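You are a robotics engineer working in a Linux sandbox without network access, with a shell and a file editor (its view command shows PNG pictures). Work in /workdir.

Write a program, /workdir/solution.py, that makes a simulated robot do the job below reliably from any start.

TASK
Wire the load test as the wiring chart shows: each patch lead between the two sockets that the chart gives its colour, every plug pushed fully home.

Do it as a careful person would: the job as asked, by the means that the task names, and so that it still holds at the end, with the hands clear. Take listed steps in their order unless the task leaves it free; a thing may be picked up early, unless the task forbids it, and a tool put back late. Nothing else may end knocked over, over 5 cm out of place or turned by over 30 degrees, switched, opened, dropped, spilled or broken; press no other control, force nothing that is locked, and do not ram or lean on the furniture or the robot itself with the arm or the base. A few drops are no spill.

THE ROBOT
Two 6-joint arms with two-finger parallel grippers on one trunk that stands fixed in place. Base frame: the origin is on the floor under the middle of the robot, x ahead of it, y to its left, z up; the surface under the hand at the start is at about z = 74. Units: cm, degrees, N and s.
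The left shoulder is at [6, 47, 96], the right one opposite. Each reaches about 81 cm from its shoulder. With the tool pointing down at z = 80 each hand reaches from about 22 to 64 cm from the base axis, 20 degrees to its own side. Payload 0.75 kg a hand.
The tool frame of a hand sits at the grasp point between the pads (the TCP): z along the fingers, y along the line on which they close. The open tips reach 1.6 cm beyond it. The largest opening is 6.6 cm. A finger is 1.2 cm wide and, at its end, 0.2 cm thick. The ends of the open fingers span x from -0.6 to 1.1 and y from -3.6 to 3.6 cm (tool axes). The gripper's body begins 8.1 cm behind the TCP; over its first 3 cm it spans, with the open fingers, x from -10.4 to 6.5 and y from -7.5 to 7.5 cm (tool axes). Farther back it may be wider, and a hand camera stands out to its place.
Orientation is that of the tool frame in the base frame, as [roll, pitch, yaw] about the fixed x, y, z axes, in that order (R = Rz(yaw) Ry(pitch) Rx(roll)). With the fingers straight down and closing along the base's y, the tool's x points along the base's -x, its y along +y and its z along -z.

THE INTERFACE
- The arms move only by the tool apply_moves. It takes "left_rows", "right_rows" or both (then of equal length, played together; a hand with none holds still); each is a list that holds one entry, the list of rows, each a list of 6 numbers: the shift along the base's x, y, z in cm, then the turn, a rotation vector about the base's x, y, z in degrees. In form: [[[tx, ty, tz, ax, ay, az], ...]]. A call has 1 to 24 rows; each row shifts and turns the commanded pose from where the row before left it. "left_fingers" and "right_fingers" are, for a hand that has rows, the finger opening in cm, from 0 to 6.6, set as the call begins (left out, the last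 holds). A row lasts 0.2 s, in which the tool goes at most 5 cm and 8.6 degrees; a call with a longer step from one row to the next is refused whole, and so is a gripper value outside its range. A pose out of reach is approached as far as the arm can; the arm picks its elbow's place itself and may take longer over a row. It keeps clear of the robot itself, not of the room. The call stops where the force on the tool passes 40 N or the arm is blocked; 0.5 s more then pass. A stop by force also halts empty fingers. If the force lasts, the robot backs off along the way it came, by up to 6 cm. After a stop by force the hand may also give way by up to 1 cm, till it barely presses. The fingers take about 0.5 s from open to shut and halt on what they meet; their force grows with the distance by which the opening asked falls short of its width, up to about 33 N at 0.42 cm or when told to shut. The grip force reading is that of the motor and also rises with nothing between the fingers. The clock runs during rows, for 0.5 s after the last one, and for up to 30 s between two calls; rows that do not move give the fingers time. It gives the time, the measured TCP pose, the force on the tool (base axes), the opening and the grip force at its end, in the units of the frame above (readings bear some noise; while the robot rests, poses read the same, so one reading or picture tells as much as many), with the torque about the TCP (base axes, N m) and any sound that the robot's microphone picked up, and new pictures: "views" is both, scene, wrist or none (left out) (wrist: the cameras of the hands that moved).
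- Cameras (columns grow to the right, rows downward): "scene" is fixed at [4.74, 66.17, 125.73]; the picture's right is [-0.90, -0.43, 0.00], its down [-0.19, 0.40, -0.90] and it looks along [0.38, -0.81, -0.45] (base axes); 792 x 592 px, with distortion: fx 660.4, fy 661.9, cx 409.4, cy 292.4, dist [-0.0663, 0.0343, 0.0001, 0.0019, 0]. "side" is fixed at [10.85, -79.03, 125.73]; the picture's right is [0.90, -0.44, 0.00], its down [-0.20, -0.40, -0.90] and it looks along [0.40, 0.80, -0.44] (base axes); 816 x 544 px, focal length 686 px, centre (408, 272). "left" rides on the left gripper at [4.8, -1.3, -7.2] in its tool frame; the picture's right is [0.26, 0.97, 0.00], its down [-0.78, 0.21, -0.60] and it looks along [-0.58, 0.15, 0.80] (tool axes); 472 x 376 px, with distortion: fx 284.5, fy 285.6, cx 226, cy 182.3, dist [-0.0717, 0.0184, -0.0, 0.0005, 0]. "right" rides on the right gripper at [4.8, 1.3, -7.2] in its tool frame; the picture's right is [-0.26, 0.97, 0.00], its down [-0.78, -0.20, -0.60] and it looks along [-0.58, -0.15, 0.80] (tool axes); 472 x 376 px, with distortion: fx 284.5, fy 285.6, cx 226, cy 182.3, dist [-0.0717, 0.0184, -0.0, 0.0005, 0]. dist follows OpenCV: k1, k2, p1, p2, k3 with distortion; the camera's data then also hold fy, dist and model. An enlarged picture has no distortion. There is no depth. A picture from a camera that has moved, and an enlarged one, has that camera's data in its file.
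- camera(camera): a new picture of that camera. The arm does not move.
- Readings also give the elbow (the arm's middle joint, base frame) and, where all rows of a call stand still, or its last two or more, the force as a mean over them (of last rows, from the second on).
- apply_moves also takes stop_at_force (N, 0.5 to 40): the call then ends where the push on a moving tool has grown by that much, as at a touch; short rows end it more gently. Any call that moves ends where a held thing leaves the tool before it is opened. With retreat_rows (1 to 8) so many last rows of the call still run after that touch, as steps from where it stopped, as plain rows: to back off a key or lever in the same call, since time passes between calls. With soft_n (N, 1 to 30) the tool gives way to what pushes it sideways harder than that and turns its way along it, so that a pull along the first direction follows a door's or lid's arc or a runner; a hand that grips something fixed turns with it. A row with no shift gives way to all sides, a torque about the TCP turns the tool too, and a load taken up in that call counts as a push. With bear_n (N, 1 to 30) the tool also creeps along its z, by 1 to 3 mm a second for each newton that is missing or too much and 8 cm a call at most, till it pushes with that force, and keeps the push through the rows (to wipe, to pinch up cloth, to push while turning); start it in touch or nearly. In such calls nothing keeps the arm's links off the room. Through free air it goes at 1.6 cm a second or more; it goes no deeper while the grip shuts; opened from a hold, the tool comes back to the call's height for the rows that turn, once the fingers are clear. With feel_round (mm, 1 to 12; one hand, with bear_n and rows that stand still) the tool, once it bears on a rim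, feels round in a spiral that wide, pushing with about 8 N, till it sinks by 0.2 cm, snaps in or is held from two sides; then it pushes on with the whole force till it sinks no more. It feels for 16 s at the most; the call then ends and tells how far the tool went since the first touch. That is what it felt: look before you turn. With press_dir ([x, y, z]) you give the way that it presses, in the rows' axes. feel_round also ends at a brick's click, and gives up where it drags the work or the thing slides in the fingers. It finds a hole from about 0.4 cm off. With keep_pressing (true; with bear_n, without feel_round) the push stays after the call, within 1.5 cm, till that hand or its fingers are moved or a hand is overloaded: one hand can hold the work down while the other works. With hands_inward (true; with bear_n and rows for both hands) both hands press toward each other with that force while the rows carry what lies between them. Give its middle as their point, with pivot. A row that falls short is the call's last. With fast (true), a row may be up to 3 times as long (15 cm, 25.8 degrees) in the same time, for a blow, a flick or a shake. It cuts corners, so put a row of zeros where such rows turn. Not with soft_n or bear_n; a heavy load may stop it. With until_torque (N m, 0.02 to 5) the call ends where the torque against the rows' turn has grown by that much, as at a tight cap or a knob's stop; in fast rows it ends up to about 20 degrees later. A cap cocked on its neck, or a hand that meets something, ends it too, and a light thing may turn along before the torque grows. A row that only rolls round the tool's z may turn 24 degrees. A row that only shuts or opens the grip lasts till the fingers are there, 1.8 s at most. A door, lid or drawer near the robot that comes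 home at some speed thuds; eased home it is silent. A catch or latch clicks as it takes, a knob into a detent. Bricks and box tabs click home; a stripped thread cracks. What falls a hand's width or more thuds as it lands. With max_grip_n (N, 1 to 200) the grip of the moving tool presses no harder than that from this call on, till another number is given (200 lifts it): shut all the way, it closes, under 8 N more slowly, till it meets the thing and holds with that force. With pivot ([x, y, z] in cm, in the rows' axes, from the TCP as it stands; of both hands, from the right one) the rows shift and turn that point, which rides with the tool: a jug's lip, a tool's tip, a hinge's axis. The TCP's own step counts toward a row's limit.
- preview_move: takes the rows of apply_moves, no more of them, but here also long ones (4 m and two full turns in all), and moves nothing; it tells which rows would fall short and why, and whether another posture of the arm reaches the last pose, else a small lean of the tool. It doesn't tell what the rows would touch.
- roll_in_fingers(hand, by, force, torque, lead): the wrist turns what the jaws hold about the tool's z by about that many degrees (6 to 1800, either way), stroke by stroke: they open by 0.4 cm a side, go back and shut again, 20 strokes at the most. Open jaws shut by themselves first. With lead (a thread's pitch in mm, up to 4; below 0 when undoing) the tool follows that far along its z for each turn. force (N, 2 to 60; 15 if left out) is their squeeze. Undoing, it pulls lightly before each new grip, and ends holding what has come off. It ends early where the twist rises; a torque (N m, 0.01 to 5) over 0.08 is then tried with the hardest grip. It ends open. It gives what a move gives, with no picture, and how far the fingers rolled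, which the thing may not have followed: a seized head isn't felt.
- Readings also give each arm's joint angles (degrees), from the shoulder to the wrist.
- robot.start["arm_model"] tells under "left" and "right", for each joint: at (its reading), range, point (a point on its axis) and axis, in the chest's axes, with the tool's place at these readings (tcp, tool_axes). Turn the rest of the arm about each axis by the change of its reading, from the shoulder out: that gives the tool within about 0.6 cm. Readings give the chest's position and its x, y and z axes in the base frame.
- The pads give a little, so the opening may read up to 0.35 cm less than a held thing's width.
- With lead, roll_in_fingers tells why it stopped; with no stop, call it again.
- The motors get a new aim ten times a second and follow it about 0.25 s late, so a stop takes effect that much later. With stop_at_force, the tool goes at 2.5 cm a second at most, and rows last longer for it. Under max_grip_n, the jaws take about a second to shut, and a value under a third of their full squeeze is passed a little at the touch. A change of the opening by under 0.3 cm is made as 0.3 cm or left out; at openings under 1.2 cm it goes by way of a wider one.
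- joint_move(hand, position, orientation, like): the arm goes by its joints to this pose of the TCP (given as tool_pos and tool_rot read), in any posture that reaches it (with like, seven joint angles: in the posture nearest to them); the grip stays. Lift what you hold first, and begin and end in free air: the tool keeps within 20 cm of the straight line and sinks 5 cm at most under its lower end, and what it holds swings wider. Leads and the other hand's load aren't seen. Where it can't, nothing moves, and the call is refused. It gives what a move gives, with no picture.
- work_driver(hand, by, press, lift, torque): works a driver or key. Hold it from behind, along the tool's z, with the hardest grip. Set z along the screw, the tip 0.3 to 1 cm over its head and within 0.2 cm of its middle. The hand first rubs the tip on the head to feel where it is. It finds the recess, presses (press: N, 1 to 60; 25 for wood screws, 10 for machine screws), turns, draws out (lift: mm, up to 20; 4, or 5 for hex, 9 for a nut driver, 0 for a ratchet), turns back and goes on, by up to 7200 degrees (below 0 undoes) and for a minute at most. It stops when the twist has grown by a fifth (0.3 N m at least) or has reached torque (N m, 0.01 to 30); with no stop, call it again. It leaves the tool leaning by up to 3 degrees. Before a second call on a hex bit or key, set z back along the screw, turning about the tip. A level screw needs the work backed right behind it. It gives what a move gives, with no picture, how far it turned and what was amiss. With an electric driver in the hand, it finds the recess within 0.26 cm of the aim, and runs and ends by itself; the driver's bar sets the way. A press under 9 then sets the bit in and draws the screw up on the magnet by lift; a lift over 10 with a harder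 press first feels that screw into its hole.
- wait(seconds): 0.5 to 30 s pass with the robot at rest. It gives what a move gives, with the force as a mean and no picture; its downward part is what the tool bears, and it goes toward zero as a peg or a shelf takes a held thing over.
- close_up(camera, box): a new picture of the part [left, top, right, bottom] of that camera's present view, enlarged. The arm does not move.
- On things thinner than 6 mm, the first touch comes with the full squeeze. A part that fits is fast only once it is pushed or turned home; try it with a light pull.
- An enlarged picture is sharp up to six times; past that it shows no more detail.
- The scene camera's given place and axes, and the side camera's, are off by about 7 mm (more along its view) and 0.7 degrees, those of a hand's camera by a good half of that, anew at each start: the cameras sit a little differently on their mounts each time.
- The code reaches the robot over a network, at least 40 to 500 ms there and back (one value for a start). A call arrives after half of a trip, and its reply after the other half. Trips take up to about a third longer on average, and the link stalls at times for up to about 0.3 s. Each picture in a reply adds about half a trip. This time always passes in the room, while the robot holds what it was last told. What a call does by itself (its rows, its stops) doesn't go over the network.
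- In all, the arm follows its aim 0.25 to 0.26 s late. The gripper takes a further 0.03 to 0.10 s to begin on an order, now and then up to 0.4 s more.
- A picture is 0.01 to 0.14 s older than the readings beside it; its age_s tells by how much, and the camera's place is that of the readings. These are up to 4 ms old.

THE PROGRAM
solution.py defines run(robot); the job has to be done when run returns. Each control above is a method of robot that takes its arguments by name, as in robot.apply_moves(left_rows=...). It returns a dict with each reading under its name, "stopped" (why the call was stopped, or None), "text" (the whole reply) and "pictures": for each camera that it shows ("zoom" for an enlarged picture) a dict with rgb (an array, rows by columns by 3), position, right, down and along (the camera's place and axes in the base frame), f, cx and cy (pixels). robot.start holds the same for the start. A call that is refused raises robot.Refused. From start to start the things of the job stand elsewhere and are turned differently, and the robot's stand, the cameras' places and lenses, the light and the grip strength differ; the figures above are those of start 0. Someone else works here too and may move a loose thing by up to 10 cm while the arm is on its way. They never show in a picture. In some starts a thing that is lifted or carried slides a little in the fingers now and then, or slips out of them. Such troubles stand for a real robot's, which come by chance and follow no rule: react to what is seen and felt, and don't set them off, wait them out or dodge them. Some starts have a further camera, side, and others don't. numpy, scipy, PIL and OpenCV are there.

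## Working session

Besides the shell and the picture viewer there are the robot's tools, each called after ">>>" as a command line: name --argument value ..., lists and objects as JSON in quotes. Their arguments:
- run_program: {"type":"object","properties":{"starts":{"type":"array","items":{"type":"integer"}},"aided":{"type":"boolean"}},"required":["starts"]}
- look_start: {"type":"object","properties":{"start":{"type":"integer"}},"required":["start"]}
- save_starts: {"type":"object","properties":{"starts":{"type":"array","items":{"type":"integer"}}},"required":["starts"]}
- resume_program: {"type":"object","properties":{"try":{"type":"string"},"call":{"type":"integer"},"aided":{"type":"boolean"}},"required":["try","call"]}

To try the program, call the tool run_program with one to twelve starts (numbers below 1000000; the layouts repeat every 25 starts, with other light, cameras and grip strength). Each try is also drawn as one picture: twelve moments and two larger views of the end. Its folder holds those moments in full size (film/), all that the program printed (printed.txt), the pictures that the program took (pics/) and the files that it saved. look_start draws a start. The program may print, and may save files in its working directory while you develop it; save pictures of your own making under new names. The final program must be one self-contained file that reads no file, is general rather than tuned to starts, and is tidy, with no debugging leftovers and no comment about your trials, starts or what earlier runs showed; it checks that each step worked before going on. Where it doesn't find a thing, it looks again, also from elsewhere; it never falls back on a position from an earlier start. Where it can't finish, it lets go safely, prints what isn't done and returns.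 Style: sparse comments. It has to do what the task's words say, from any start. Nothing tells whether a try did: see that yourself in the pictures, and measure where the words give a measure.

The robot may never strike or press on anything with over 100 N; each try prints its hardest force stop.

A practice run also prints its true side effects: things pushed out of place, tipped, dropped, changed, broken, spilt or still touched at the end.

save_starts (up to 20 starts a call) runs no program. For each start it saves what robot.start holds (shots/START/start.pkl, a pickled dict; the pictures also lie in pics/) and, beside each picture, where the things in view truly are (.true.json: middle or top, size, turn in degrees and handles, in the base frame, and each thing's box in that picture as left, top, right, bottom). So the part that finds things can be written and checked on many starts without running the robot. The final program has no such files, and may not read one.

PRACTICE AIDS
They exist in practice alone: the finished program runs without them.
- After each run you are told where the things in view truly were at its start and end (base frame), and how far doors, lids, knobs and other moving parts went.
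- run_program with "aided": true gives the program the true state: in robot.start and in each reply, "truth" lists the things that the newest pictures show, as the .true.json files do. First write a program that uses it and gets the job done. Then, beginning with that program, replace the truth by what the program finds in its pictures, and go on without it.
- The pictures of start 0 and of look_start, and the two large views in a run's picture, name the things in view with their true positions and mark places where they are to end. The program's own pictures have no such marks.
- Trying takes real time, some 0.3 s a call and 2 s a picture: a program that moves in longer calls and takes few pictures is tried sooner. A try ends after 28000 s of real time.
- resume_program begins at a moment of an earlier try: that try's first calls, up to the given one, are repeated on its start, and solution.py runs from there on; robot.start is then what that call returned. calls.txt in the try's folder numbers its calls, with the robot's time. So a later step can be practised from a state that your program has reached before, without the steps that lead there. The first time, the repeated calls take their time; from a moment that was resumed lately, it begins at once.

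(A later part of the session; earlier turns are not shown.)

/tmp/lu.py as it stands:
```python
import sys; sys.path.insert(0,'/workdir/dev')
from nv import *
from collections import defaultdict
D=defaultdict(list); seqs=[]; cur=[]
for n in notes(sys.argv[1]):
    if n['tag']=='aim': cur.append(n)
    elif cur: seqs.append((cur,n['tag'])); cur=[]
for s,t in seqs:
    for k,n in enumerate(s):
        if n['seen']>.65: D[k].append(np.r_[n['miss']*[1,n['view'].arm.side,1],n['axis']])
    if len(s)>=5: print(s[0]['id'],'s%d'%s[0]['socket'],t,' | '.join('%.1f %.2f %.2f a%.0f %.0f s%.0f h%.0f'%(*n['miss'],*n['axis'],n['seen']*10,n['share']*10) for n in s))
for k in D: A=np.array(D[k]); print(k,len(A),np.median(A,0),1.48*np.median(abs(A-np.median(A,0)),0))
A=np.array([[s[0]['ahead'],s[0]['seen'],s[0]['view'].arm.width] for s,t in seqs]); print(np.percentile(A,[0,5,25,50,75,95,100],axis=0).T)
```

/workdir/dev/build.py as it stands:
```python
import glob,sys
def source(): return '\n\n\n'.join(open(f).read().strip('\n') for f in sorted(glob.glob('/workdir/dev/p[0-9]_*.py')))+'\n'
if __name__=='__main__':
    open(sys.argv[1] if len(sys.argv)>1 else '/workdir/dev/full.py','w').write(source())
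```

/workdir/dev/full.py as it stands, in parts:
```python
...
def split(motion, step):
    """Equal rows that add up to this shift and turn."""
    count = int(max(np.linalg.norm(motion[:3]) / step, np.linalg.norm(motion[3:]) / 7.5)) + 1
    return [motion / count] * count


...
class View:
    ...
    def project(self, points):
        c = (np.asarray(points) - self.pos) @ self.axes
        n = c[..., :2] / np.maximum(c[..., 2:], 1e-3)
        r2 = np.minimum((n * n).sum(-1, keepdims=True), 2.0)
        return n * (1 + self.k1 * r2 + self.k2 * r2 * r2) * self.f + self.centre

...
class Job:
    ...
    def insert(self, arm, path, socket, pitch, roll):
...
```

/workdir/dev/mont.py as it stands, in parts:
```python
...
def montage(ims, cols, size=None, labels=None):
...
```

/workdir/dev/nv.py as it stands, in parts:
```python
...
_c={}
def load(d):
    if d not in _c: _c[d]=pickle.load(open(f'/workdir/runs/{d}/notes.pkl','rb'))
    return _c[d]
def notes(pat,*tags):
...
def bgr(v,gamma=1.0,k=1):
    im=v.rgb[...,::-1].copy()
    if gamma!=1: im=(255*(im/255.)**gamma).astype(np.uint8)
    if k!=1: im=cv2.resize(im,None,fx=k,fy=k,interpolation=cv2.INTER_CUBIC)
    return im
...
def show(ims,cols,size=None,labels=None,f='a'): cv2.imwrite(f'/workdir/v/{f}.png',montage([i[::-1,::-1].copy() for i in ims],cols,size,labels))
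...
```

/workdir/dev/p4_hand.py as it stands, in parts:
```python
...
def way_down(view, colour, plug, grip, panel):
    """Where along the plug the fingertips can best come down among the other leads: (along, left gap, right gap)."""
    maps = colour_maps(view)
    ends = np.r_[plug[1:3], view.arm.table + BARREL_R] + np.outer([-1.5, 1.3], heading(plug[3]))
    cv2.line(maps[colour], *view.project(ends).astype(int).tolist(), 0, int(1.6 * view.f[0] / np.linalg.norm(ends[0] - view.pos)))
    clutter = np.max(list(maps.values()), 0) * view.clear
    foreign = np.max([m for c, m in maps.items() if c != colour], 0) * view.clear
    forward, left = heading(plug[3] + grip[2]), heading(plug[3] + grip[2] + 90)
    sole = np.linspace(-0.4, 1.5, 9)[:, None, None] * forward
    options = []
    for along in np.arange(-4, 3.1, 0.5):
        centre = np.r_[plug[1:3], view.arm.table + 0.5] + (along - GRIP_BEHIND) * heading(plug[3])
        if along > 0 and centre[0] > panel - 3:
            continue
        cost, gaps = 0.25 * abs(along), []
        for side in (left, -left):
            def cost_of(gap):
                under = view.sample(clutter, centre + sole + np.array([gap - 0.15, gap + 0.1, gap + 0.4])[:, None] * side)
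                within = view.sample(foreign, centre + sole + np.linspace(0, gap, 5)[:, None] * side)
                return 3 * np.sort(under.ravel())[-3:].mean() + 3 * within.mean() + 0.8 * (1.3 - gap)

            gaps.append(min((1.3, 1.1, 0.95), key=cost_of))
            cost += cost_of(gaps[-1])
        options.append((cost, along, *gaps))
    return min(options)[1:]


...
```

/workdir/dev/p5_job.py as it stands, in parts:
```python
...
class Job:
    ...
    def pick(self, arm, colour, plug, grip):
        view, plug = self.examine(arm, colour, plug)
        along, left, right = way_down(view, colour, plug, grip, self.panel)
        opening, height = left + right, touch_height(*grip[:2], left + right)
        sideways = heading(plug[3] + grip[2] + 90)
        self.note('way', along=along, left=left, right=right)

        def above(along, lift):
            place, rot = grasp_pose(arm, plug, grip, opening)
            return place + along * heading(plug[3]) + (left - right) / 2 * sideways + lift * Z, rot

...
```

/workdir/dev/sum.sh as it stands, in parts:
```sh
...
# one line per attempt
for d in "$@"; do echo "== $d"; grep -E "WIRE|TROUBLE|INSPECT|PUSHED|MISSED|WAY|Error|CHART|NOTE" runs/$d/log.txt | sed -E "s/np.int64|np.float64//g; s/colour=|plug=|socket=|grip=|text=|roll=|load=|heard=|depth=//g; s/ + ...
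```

View /workdir/v/a.png

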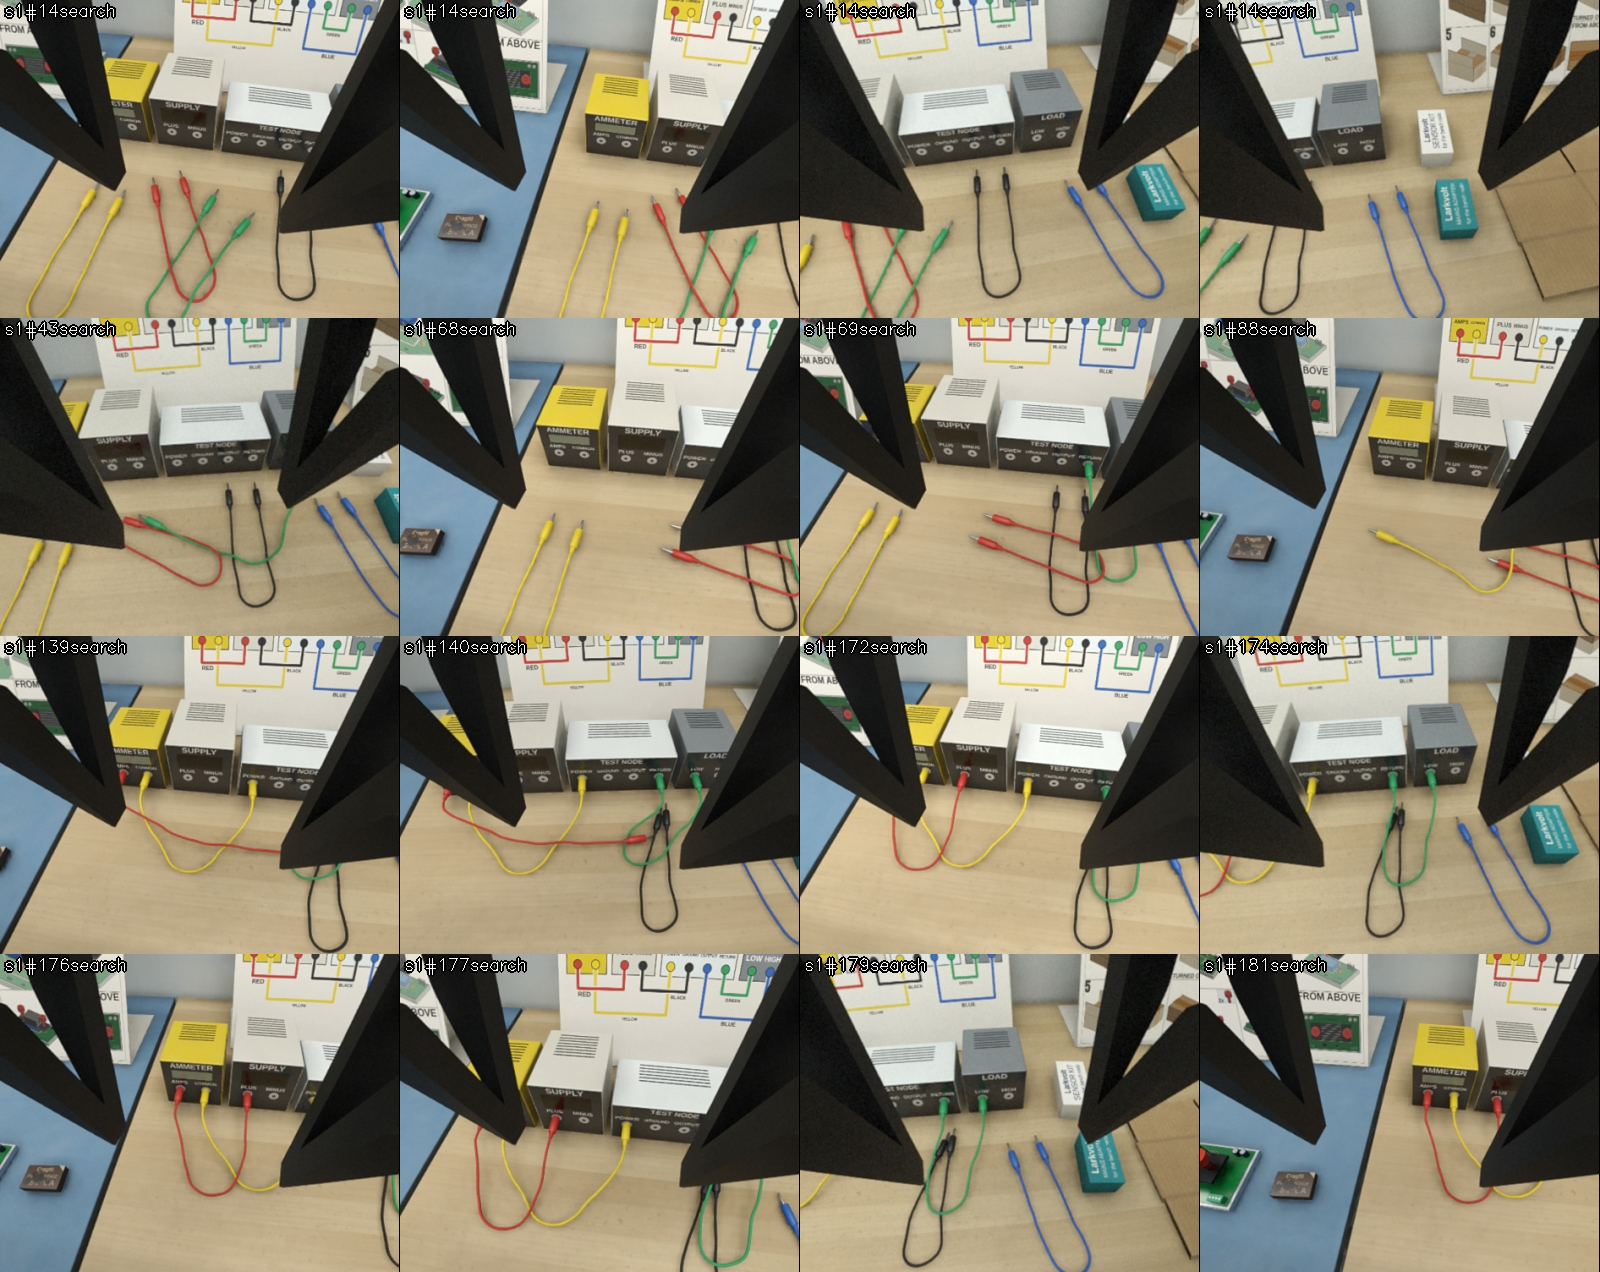

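```bash
cd /workdir; grep -E "WIRE|TROUBLE" runs/017_start2/log.txt | cut -c1-130 | sed 's/np.int64//g' | head -16; grep SEARCH runs/017_start2/log.txt | sed -n '4p' | cut -c1-400;  python3 dev/nv.py '017_start2' search 4 400 2:18
```

```text
14 WIRE colour=green plug=[ 0.8  42.2  -5.83 10.8 ] socket=8 right grip=[25, 0, 0] roll=0
36 WIRE colour=green plug=[ 0.78 41.36 -2.1  64.  ] socket=7 right grip=[25, 0, 0] roll=0
54 WIRE colour=yellow plug=[  0.88  43.69  20.86 -33.  ] socket=1 left grip=[20, 0, 0] roll=0
75 WIRE colour=yellow plug=[ 0.86 49.1  13.66  2.4 ] socket=4 left grip=[25, 0, 0] roll=-20
92 WIRE colour=red plug=[ 0.94 44.8   9.21 22.8 ] socket=0 left grip=[25, 0, 0] roll=0
112 WIRE colour=red plug=[  0.91  49.17   4.06 -17.  ] socket=2 left grip=[25, 0, 0] roll=0
132 WIRE colour=black plug=[  0.79  44.02 -11.12  26.4 ] socket=3 right grip=[25, 0, 0] roll=20
165 WIRE colour=black plug=[  0.75  45.91 -10.97 -41.6 ] socket=5 right grip=[25, 0, 0] roll=0
183 WIRE colour=blue plug=[  0.85  42.55 -23.54 -27.4 ] socket=9 right grip=[25, 0, 0] roll=0
208 WIRE colour=blue plug=[  0.53  44.75 -15.69   1.2 ] socket=6 right grip=[25, 0, 0] roll=0
209 TROUBLE text=the blue plug is not where it was
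223 TROUBLE text=no blue plug is within reach
227 WIRE colour=blue plug=[  0.54  44.8  -15.69   0.  ] socket=6 right grip=[25, 0, 0] roll=0
228 TROUBLE text=the blue plug is not where it was
242 TROUBLE text=no blue plug is within reach
246 WIRE colour=blue plug=[  0.55  44.78 -15.7   -0.2 ] socket=6 right grip=[25, 0, 0] roll=0
14 SEARCH  red[[0.9, 44.7, 8.7, 22.4], [0.9, 46.6, 4.7, 22.4]] yel[[0.9, 41.0, 16.9, -32.6], [0.9, 43.7, 20.9, -33.0]] gre[[0.9, 41.2, -1.2, 13.0], [0.8, 42.2, -5.8, 10.8]] blu[[0.9, 43.0, -19.9, 5.8], [0.9, 43.0, -23.8, 0.6]] bla[[0.8, 46.4, -15.4, 30.4], [0.8, 44.1, -11.1, 25.8]]
```

View /workdir/v/a.png

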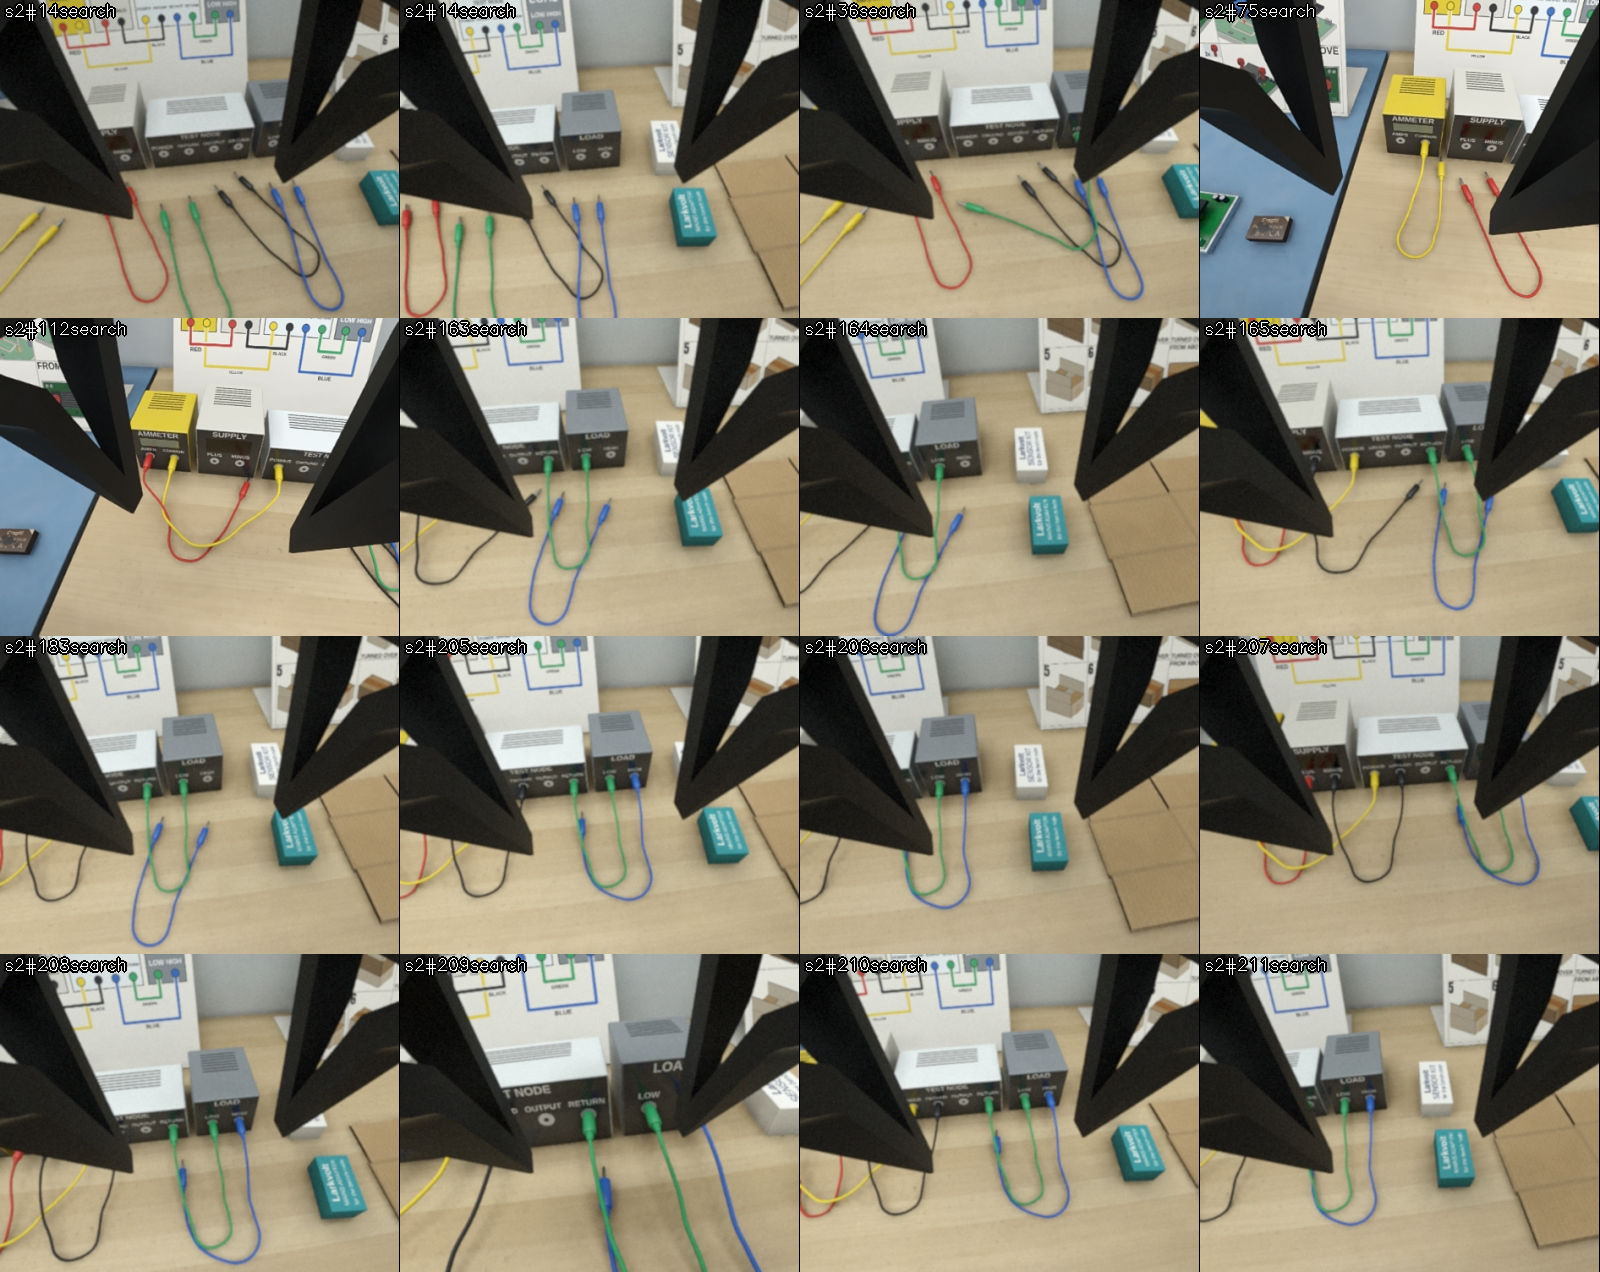

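```bash
cd /workdir; python3 /tmp/lu.py '017*' | cut -c1-200 | tail -12; ls shots | tr '\n' ' '; python3 - <<'E'
import pickle,numpy as np,cv2,sys
sys.path.insert(0,'dev')
from mont import montage
ims=[]
for s in (1,2,9,13):
    st=pickle.load(open(f'shots/{s}/start.pkl','rb')); p=st['pictures']['scene']; im=p['rgb'][...,::-1].copy()
    R=np.array([p['right'],p['down'],p['along']])
    for x,col in((15,(0,0,255)),(20,(0,255,0)),(25,(255,0,0))):
        P=np.array([[x,y,74] for y in np.arange(-40,41,4)]); c=(P-p['position'])@R.T; uv=c[:,:2]/c[:,2:]*p['f']+[p['cx'],p['cy']]
        for u in uv: cv2.circle(im,tuple(u.astype(int).tolist()),2,col,-1)
    ims.append(im)
cv2.imwrite('v/a.png',montage(ims,2,(700,523),None))
E
```

```text
017s7#185 s4 pushed 4.4 0.67 0.63 a-1 2 s8 h10 | 1.1 -0.21 -0.24 a1 -2 s9 h7 | 0.9 -0.18 -0.08 a0 -0 s9 h8 | 1.0 0.12 -0.23 a0 0 s9 h8 | 0.9 -0.13 -0.02 a0 0 s9 h8
017s7#226 s1 missed 3.6 0.93 -0.65 a-2 6 s5 h10 | 1.4 -0.27 1.19 a4 -15 s6 h4 | 0.9 0.17 -0.49 a-1 3 s6 h3 | 1.1 -0.04 -0.13 a1 -1 s7 h3 | 0.5 -0.04 0.34 a0 -0 s7 h4 | 0.4 -0.12 0.01 a0 -0 s8 h4
0 75 [ 2.72  0.41 -0.13  0.04  0.03] [0.73 0.42 0.35 0.88 1.98]
1 75 [ 1.06  0.07 -0.04  0.03 -0.16] [0.13 0.1  0.13 0.41 0.64]
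2 41 [ 0.88 -0.02 -0.16 -0.01  0.2 ] [0.16 0.1  0.11 0.45 0.69]
3 17 [ 0.95  0.05 -0.06  0.08  0.1 ] [0.16 0.1  0.11 0.45 0.54]
4 6 [ 0.81 -0.02 -0.03  0.21  0.32] [0.13 0.08 0.36 0.68 0.84]
6 1 [ 0.05 -5.24  2.64  9.19 -2.78] [0. 0. 0. 0. 0.]
5 2 [ 0.74  0.13 -0.05 -0.04 -0.29] [0.5  0.37 0.08 0.18 0.15]
[[-0.09 -0.05  0.4   0.68  0.89  1.08  1.53]
 [ 0.38  0.5   0.75  0.81  0.85  0.93  0.98]
 [ 1.02  1.03  1.04  1.04  1.05  1.06  1.09]]
0 1 10 11 12 13 14 15 16 17 18 19 2 20 21 22 23 24 3 4 5 6 7 8 9 
```

View /workdir/v/a.png

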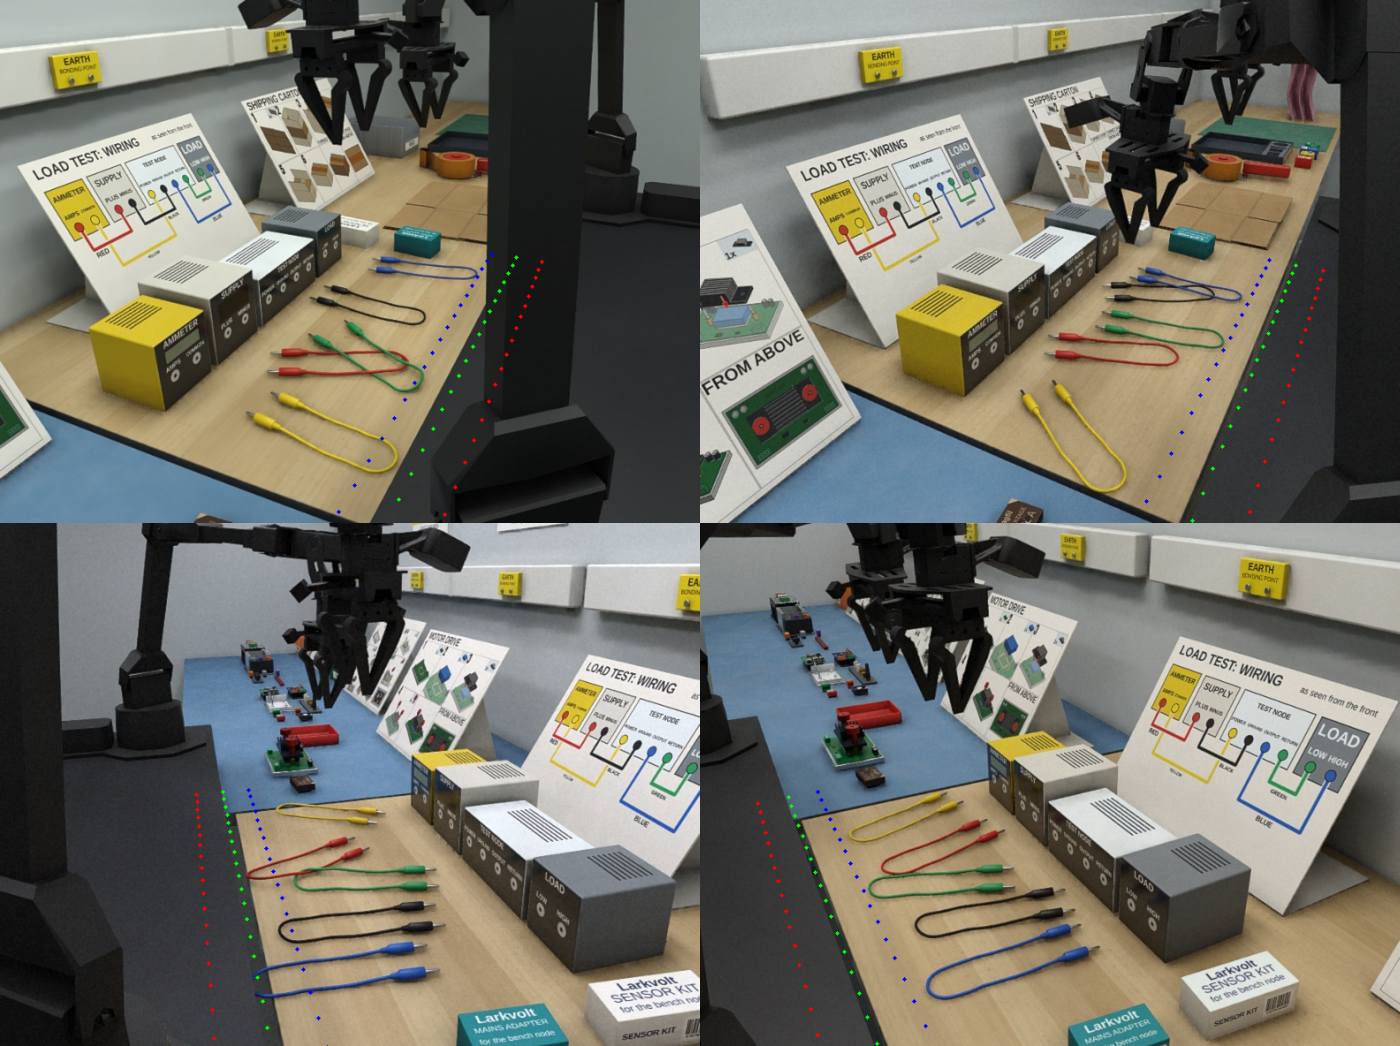

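```bash
cd /workdir; sed -i 's/    return min(options)\[1:\]/    return min(options)/' dev/p4_hand.py; sed -i 's/        along, left, right = way_down/        cost, along, left, right = way_down/' dev/p5_job.py; python3 dev/build.py; cat > /tmp/wd2.py <<'E'
import sys; sys.path.insert(0,'/workdir/dev')
import nv
from nv import *
ims=[];lab=[]
for run in sorted(glob.glob('/workdir/runs/01[67]*')):
    N=notes(run.split('/')[-1]); cs=[]
    for i,n in enumerate(N):
        if n['tag']=='wire': w=n
        if n['tag']=='examine' and n['found']:
            v=n['view']; v.clear=v.arm.clear.astype(np.float32)
            r=way_down(v,n['colour'],n['found'][0],w['grip'],52)
            out=[]
            for m in N[i+1:]:
                if m['tag'] in('wire','search'): break
                if m['tag']=='trouble': out.append(m['text'][-22:])
                if m['tag']=='pushed': out.append('P%d%s'%(m['load'],'+' if m['heard'] else '-'))
                if m['tag']=='grip': out.append('w%.2f'%m['arm'].width)
            cs.append(r[0])
            if r[0]>1.0:
                print(n['id'],n['colour'],np.array(r),n['found'][0],*out)
                u=v.project(np.r_[n['found'][0][1:3],74.6]).astype(int); im=cv2.copyMakeBorder(bgr(v,.8),90,90,90,90,0)[u[1]:u[1]+180,u[0]:u[0]+180]
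                ims.append(im); lab.append(n['id']+' %.1f'%r[0])
    nv._c.clear()
show(ims,7,(220,220),lab)
E
OMP_NUM_THREADS=1 python3 /tmp/wd2.py
```

```text
016s1#64 green [ 1.46 -4.    1.3   1.3 ] [ 1.   42.75  7.38 56.  ] w1.04 P26+
016s1#315 black [ 4.17 -3.    1.3   0.95] [  0.54  43.14 -12.6  -89.6 ]  way of the black plug
016s1#326 black [ 1.24 -3.    1.3   1.3 ] [  0.75  40.68 -14.34 -56.6 ] w0.18  is not in the fingers
016s1#352 black [ 1.07 -2.    1.3   1.3 ] [  0.62  38.5  -14.17 -75.  ] w0.00  is not in the fingers
016s2#231 black [3.09 0.   1.3  1.3 ] [ 0.57 45.75 29.99  1.  ] w0.00  is not in the fingers
016s2#243 black [3.16 0.   1.3  1.3 ] [ 0.58 47.55 29.97  2.2 ] w0.00  is not in the fingers
016s2#256 green [4.8  0.   1.3  0.95] [  0.67  31.61  48.87 -84.4 ]  way of the green plug
016s2#278 black [3.21 0.   1.3  1.3 ] [ 0.53 51.68 30.   -0.4 ] w0.00  is not in the fingers
016s2#289 green [5.78 0.   1.3  0.95] [  0.54  32.58  47.98 174.2 ]  way of the green plug
016s2#320 black [3.21 0.   1.3  1.3 ] [ 0.58 41.25 29.96  0.6 ] w0.00  is not in the fingers
016s2#331 green [ 5.9 -1.5  1.3  1.3] [ 0.45 36.39 50.36 16.  ]  way of the green plug
016s3#196 green [ 5.87 -1.    1.3   1.3 ] [ 0.46 38.08 58.26 19.4 ]  way of the green plug
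016s3#210 green [6.  0.  1.3 1.3] [  0.46  32.51  59.33 178.8 ]  way of the green plug
016s3#221 black [3.15 0.   1.3  1.3 ] [ 0.55 49.99 39.42  1.6 ] w0.00  is not in the fingers
016s3#240 black [3.06 0.   1.3  1.3 ] [ 0.57 43.47 39.51  1.6 ] w0.00  is not in the fingers
016s3#300 green [7.19 0.   1.1  1.3 ] [ 0.52 37.82 58.76 -9.  ]  way of the green plug
016s3#311 black [3.15 0.   1.3  1.3 ] [ 0.58 49.88 39.44  1.6 ] w0.00  is not in the fingers
016s3#324 green [4.97 0.   1.3  0.95] [  0.67  31.52  58.6  -86.8 ]  way of the green plug
016s3#420 green [3.69 1.   1.3  0.95] [ 0.93 48.45  6.94 28.  ]  way of the green plug
016s4#329 red [1.79 0.   0.95 1.3 ] [  0.93  49.14   3.72 -14.8 ] he way of the red plug
016s4#374 black [3.06 0.   1.3  1.3 ] [ 0.56 43.45 29.88  1.6 ] w0.00  is not in the fingers
016s5#313 black [3.39 0.   1.3  1.3 ] [ 0.54 43.51 29.58  1.2 ] w0.00  is not in the fingers
016s5#335 black [3.31 0.   1.3  1.3 ] [ 0.52 44.57 29.53 -1.6 ] w0.00  is not in the fingers
016s5#358 green [ 5.79 -1.5   1.3   1.3 ] [ 0.51 38.16 48.26 20.  ]  way of the green plug
016s5#392 black [3.55 0.   1.3  1.3 ] [ 0.5  42.73 29.54 -0.4 ] w0.00  is not in the fingers
016s5#414 green [ 5.81 -1.5   1.3   1.3 ] [ 0.46 36.76 49.43 14.8 ]  way of the green plug
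016s5#435 black [3.38 0.   1.3  1.3 ] [ 0.55 43.12 29.55 -0.4 ] w0.00  is not in the fingers
016s5#457 green [ 5.82 -1.5   1.3   0.95] [ 0.47 36.51 49.41 14.4 ]  way of the green plug
016s5#568 black [3.38 0.   1.3  1.3 ] [ 0.56 42.07 29.58  1.  ] w0.00  is not in the fingers
016s5#590 green [ 5.76 -1.5   1.3   1.3 ] [ 0.49 36.68 49.47 16.  ]  way of the green plug
016s5#623 black [3.25 0.   1.3  1.3 ] [ 0.53 43.91 29.53  1.6 ] w0.00  is not in the fingers
016s7#90 black [ 3.08 -0.5   0.95  1.3 ] [ 0.66 28.48 30.05  2.8 ]  way of the black plug
016s7#99 black [ 3.5  -0.5   0.95  1.3 ] [ 0.67 28.78 30.05  0.4 ] w0.00  is not in the fingers
016s7#334 black [3.04 0.   1.3  1.3 ] [ 0.58 45.08 30.32  1.  ] w0.00  is not in the fingers
016s7#383 green [ 5.71 -1.5   1.3   1.3 ] [ 0.51 36.7  49.02 21.  ]  way of the green plug
016s7#429 green [ 5.65 -1.5   1.3   1.3 ] [ 0.48 35.76 50.24 16.4 ]  way of the green plug
016s7#441 black [3.13 0.   1.3  1.3 ] [  0.62  31.33  30.09 179.4 ] w0.00  is not in the fingers
017s1#44 green [ 1.38 -4.    1.3   1.3 ] [ 1.   42.83  7.34 56.  ] w1.04 P20+
017s1#223 black [ 1.16 -3.5   0.95  1.3 ] [  0.64  45.54 -10.91  -9.2 ] w1.04 P18+
017s1#251 black [2.87 1.   1.3  0.95] [  0.94  48.25  -8.07 -44.6 ]  way of the black plug
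017s1#259 black [2.02 1.   1.3  0.95] [  0.97  48.37  -8.15 -48.6 ]  way of the black plug
017s1#359 black [2.03 1.   1.3  0.95] [  0.82  48.25  -8.07 -45.2 ]  way of the black plug
017s1#368 black [3.06 1.   1.3  0.95] [  0.85  48.23  -8.12 -45.2 ]  way of the black plug
017s1#376 black [3.25 1.   1.3  0.95] [  0.86  48.22  -8.09 -45.2 ]  way of the black plug
017s1#384 black [3.43 1.   1.3  0.95] [  0.82  48.27  -8.14 -45.2 ]  way of the black plug
017s1#392 black [2.75 1.   1.3  0.95] [  0.83  48.27  -8.07 -43.6 ]  way of the black plug
017s3#73 green [1.22 1.5  0.95 1.3 ] [ 1.   43.54  7.03 15.  ] w1.05 P18+
017s3#207 yellow [1.01 1.   1.3  1.3 ] [ 0.66 39.86 28.35  1.6 ] w1.05 pin cannot be lined up
017s3#359 blue [ 1.31 -4.    1.3   1.1 ] [  1.    48.08 -11.01   5.8 ] w1.18 s badly in the fingers
017s4#205 blue [ 1.02 -3.    1.3   1.3 ] [  0.91  46.85 -19.3   16.  ] w1.07 pin cannot be lined up
```

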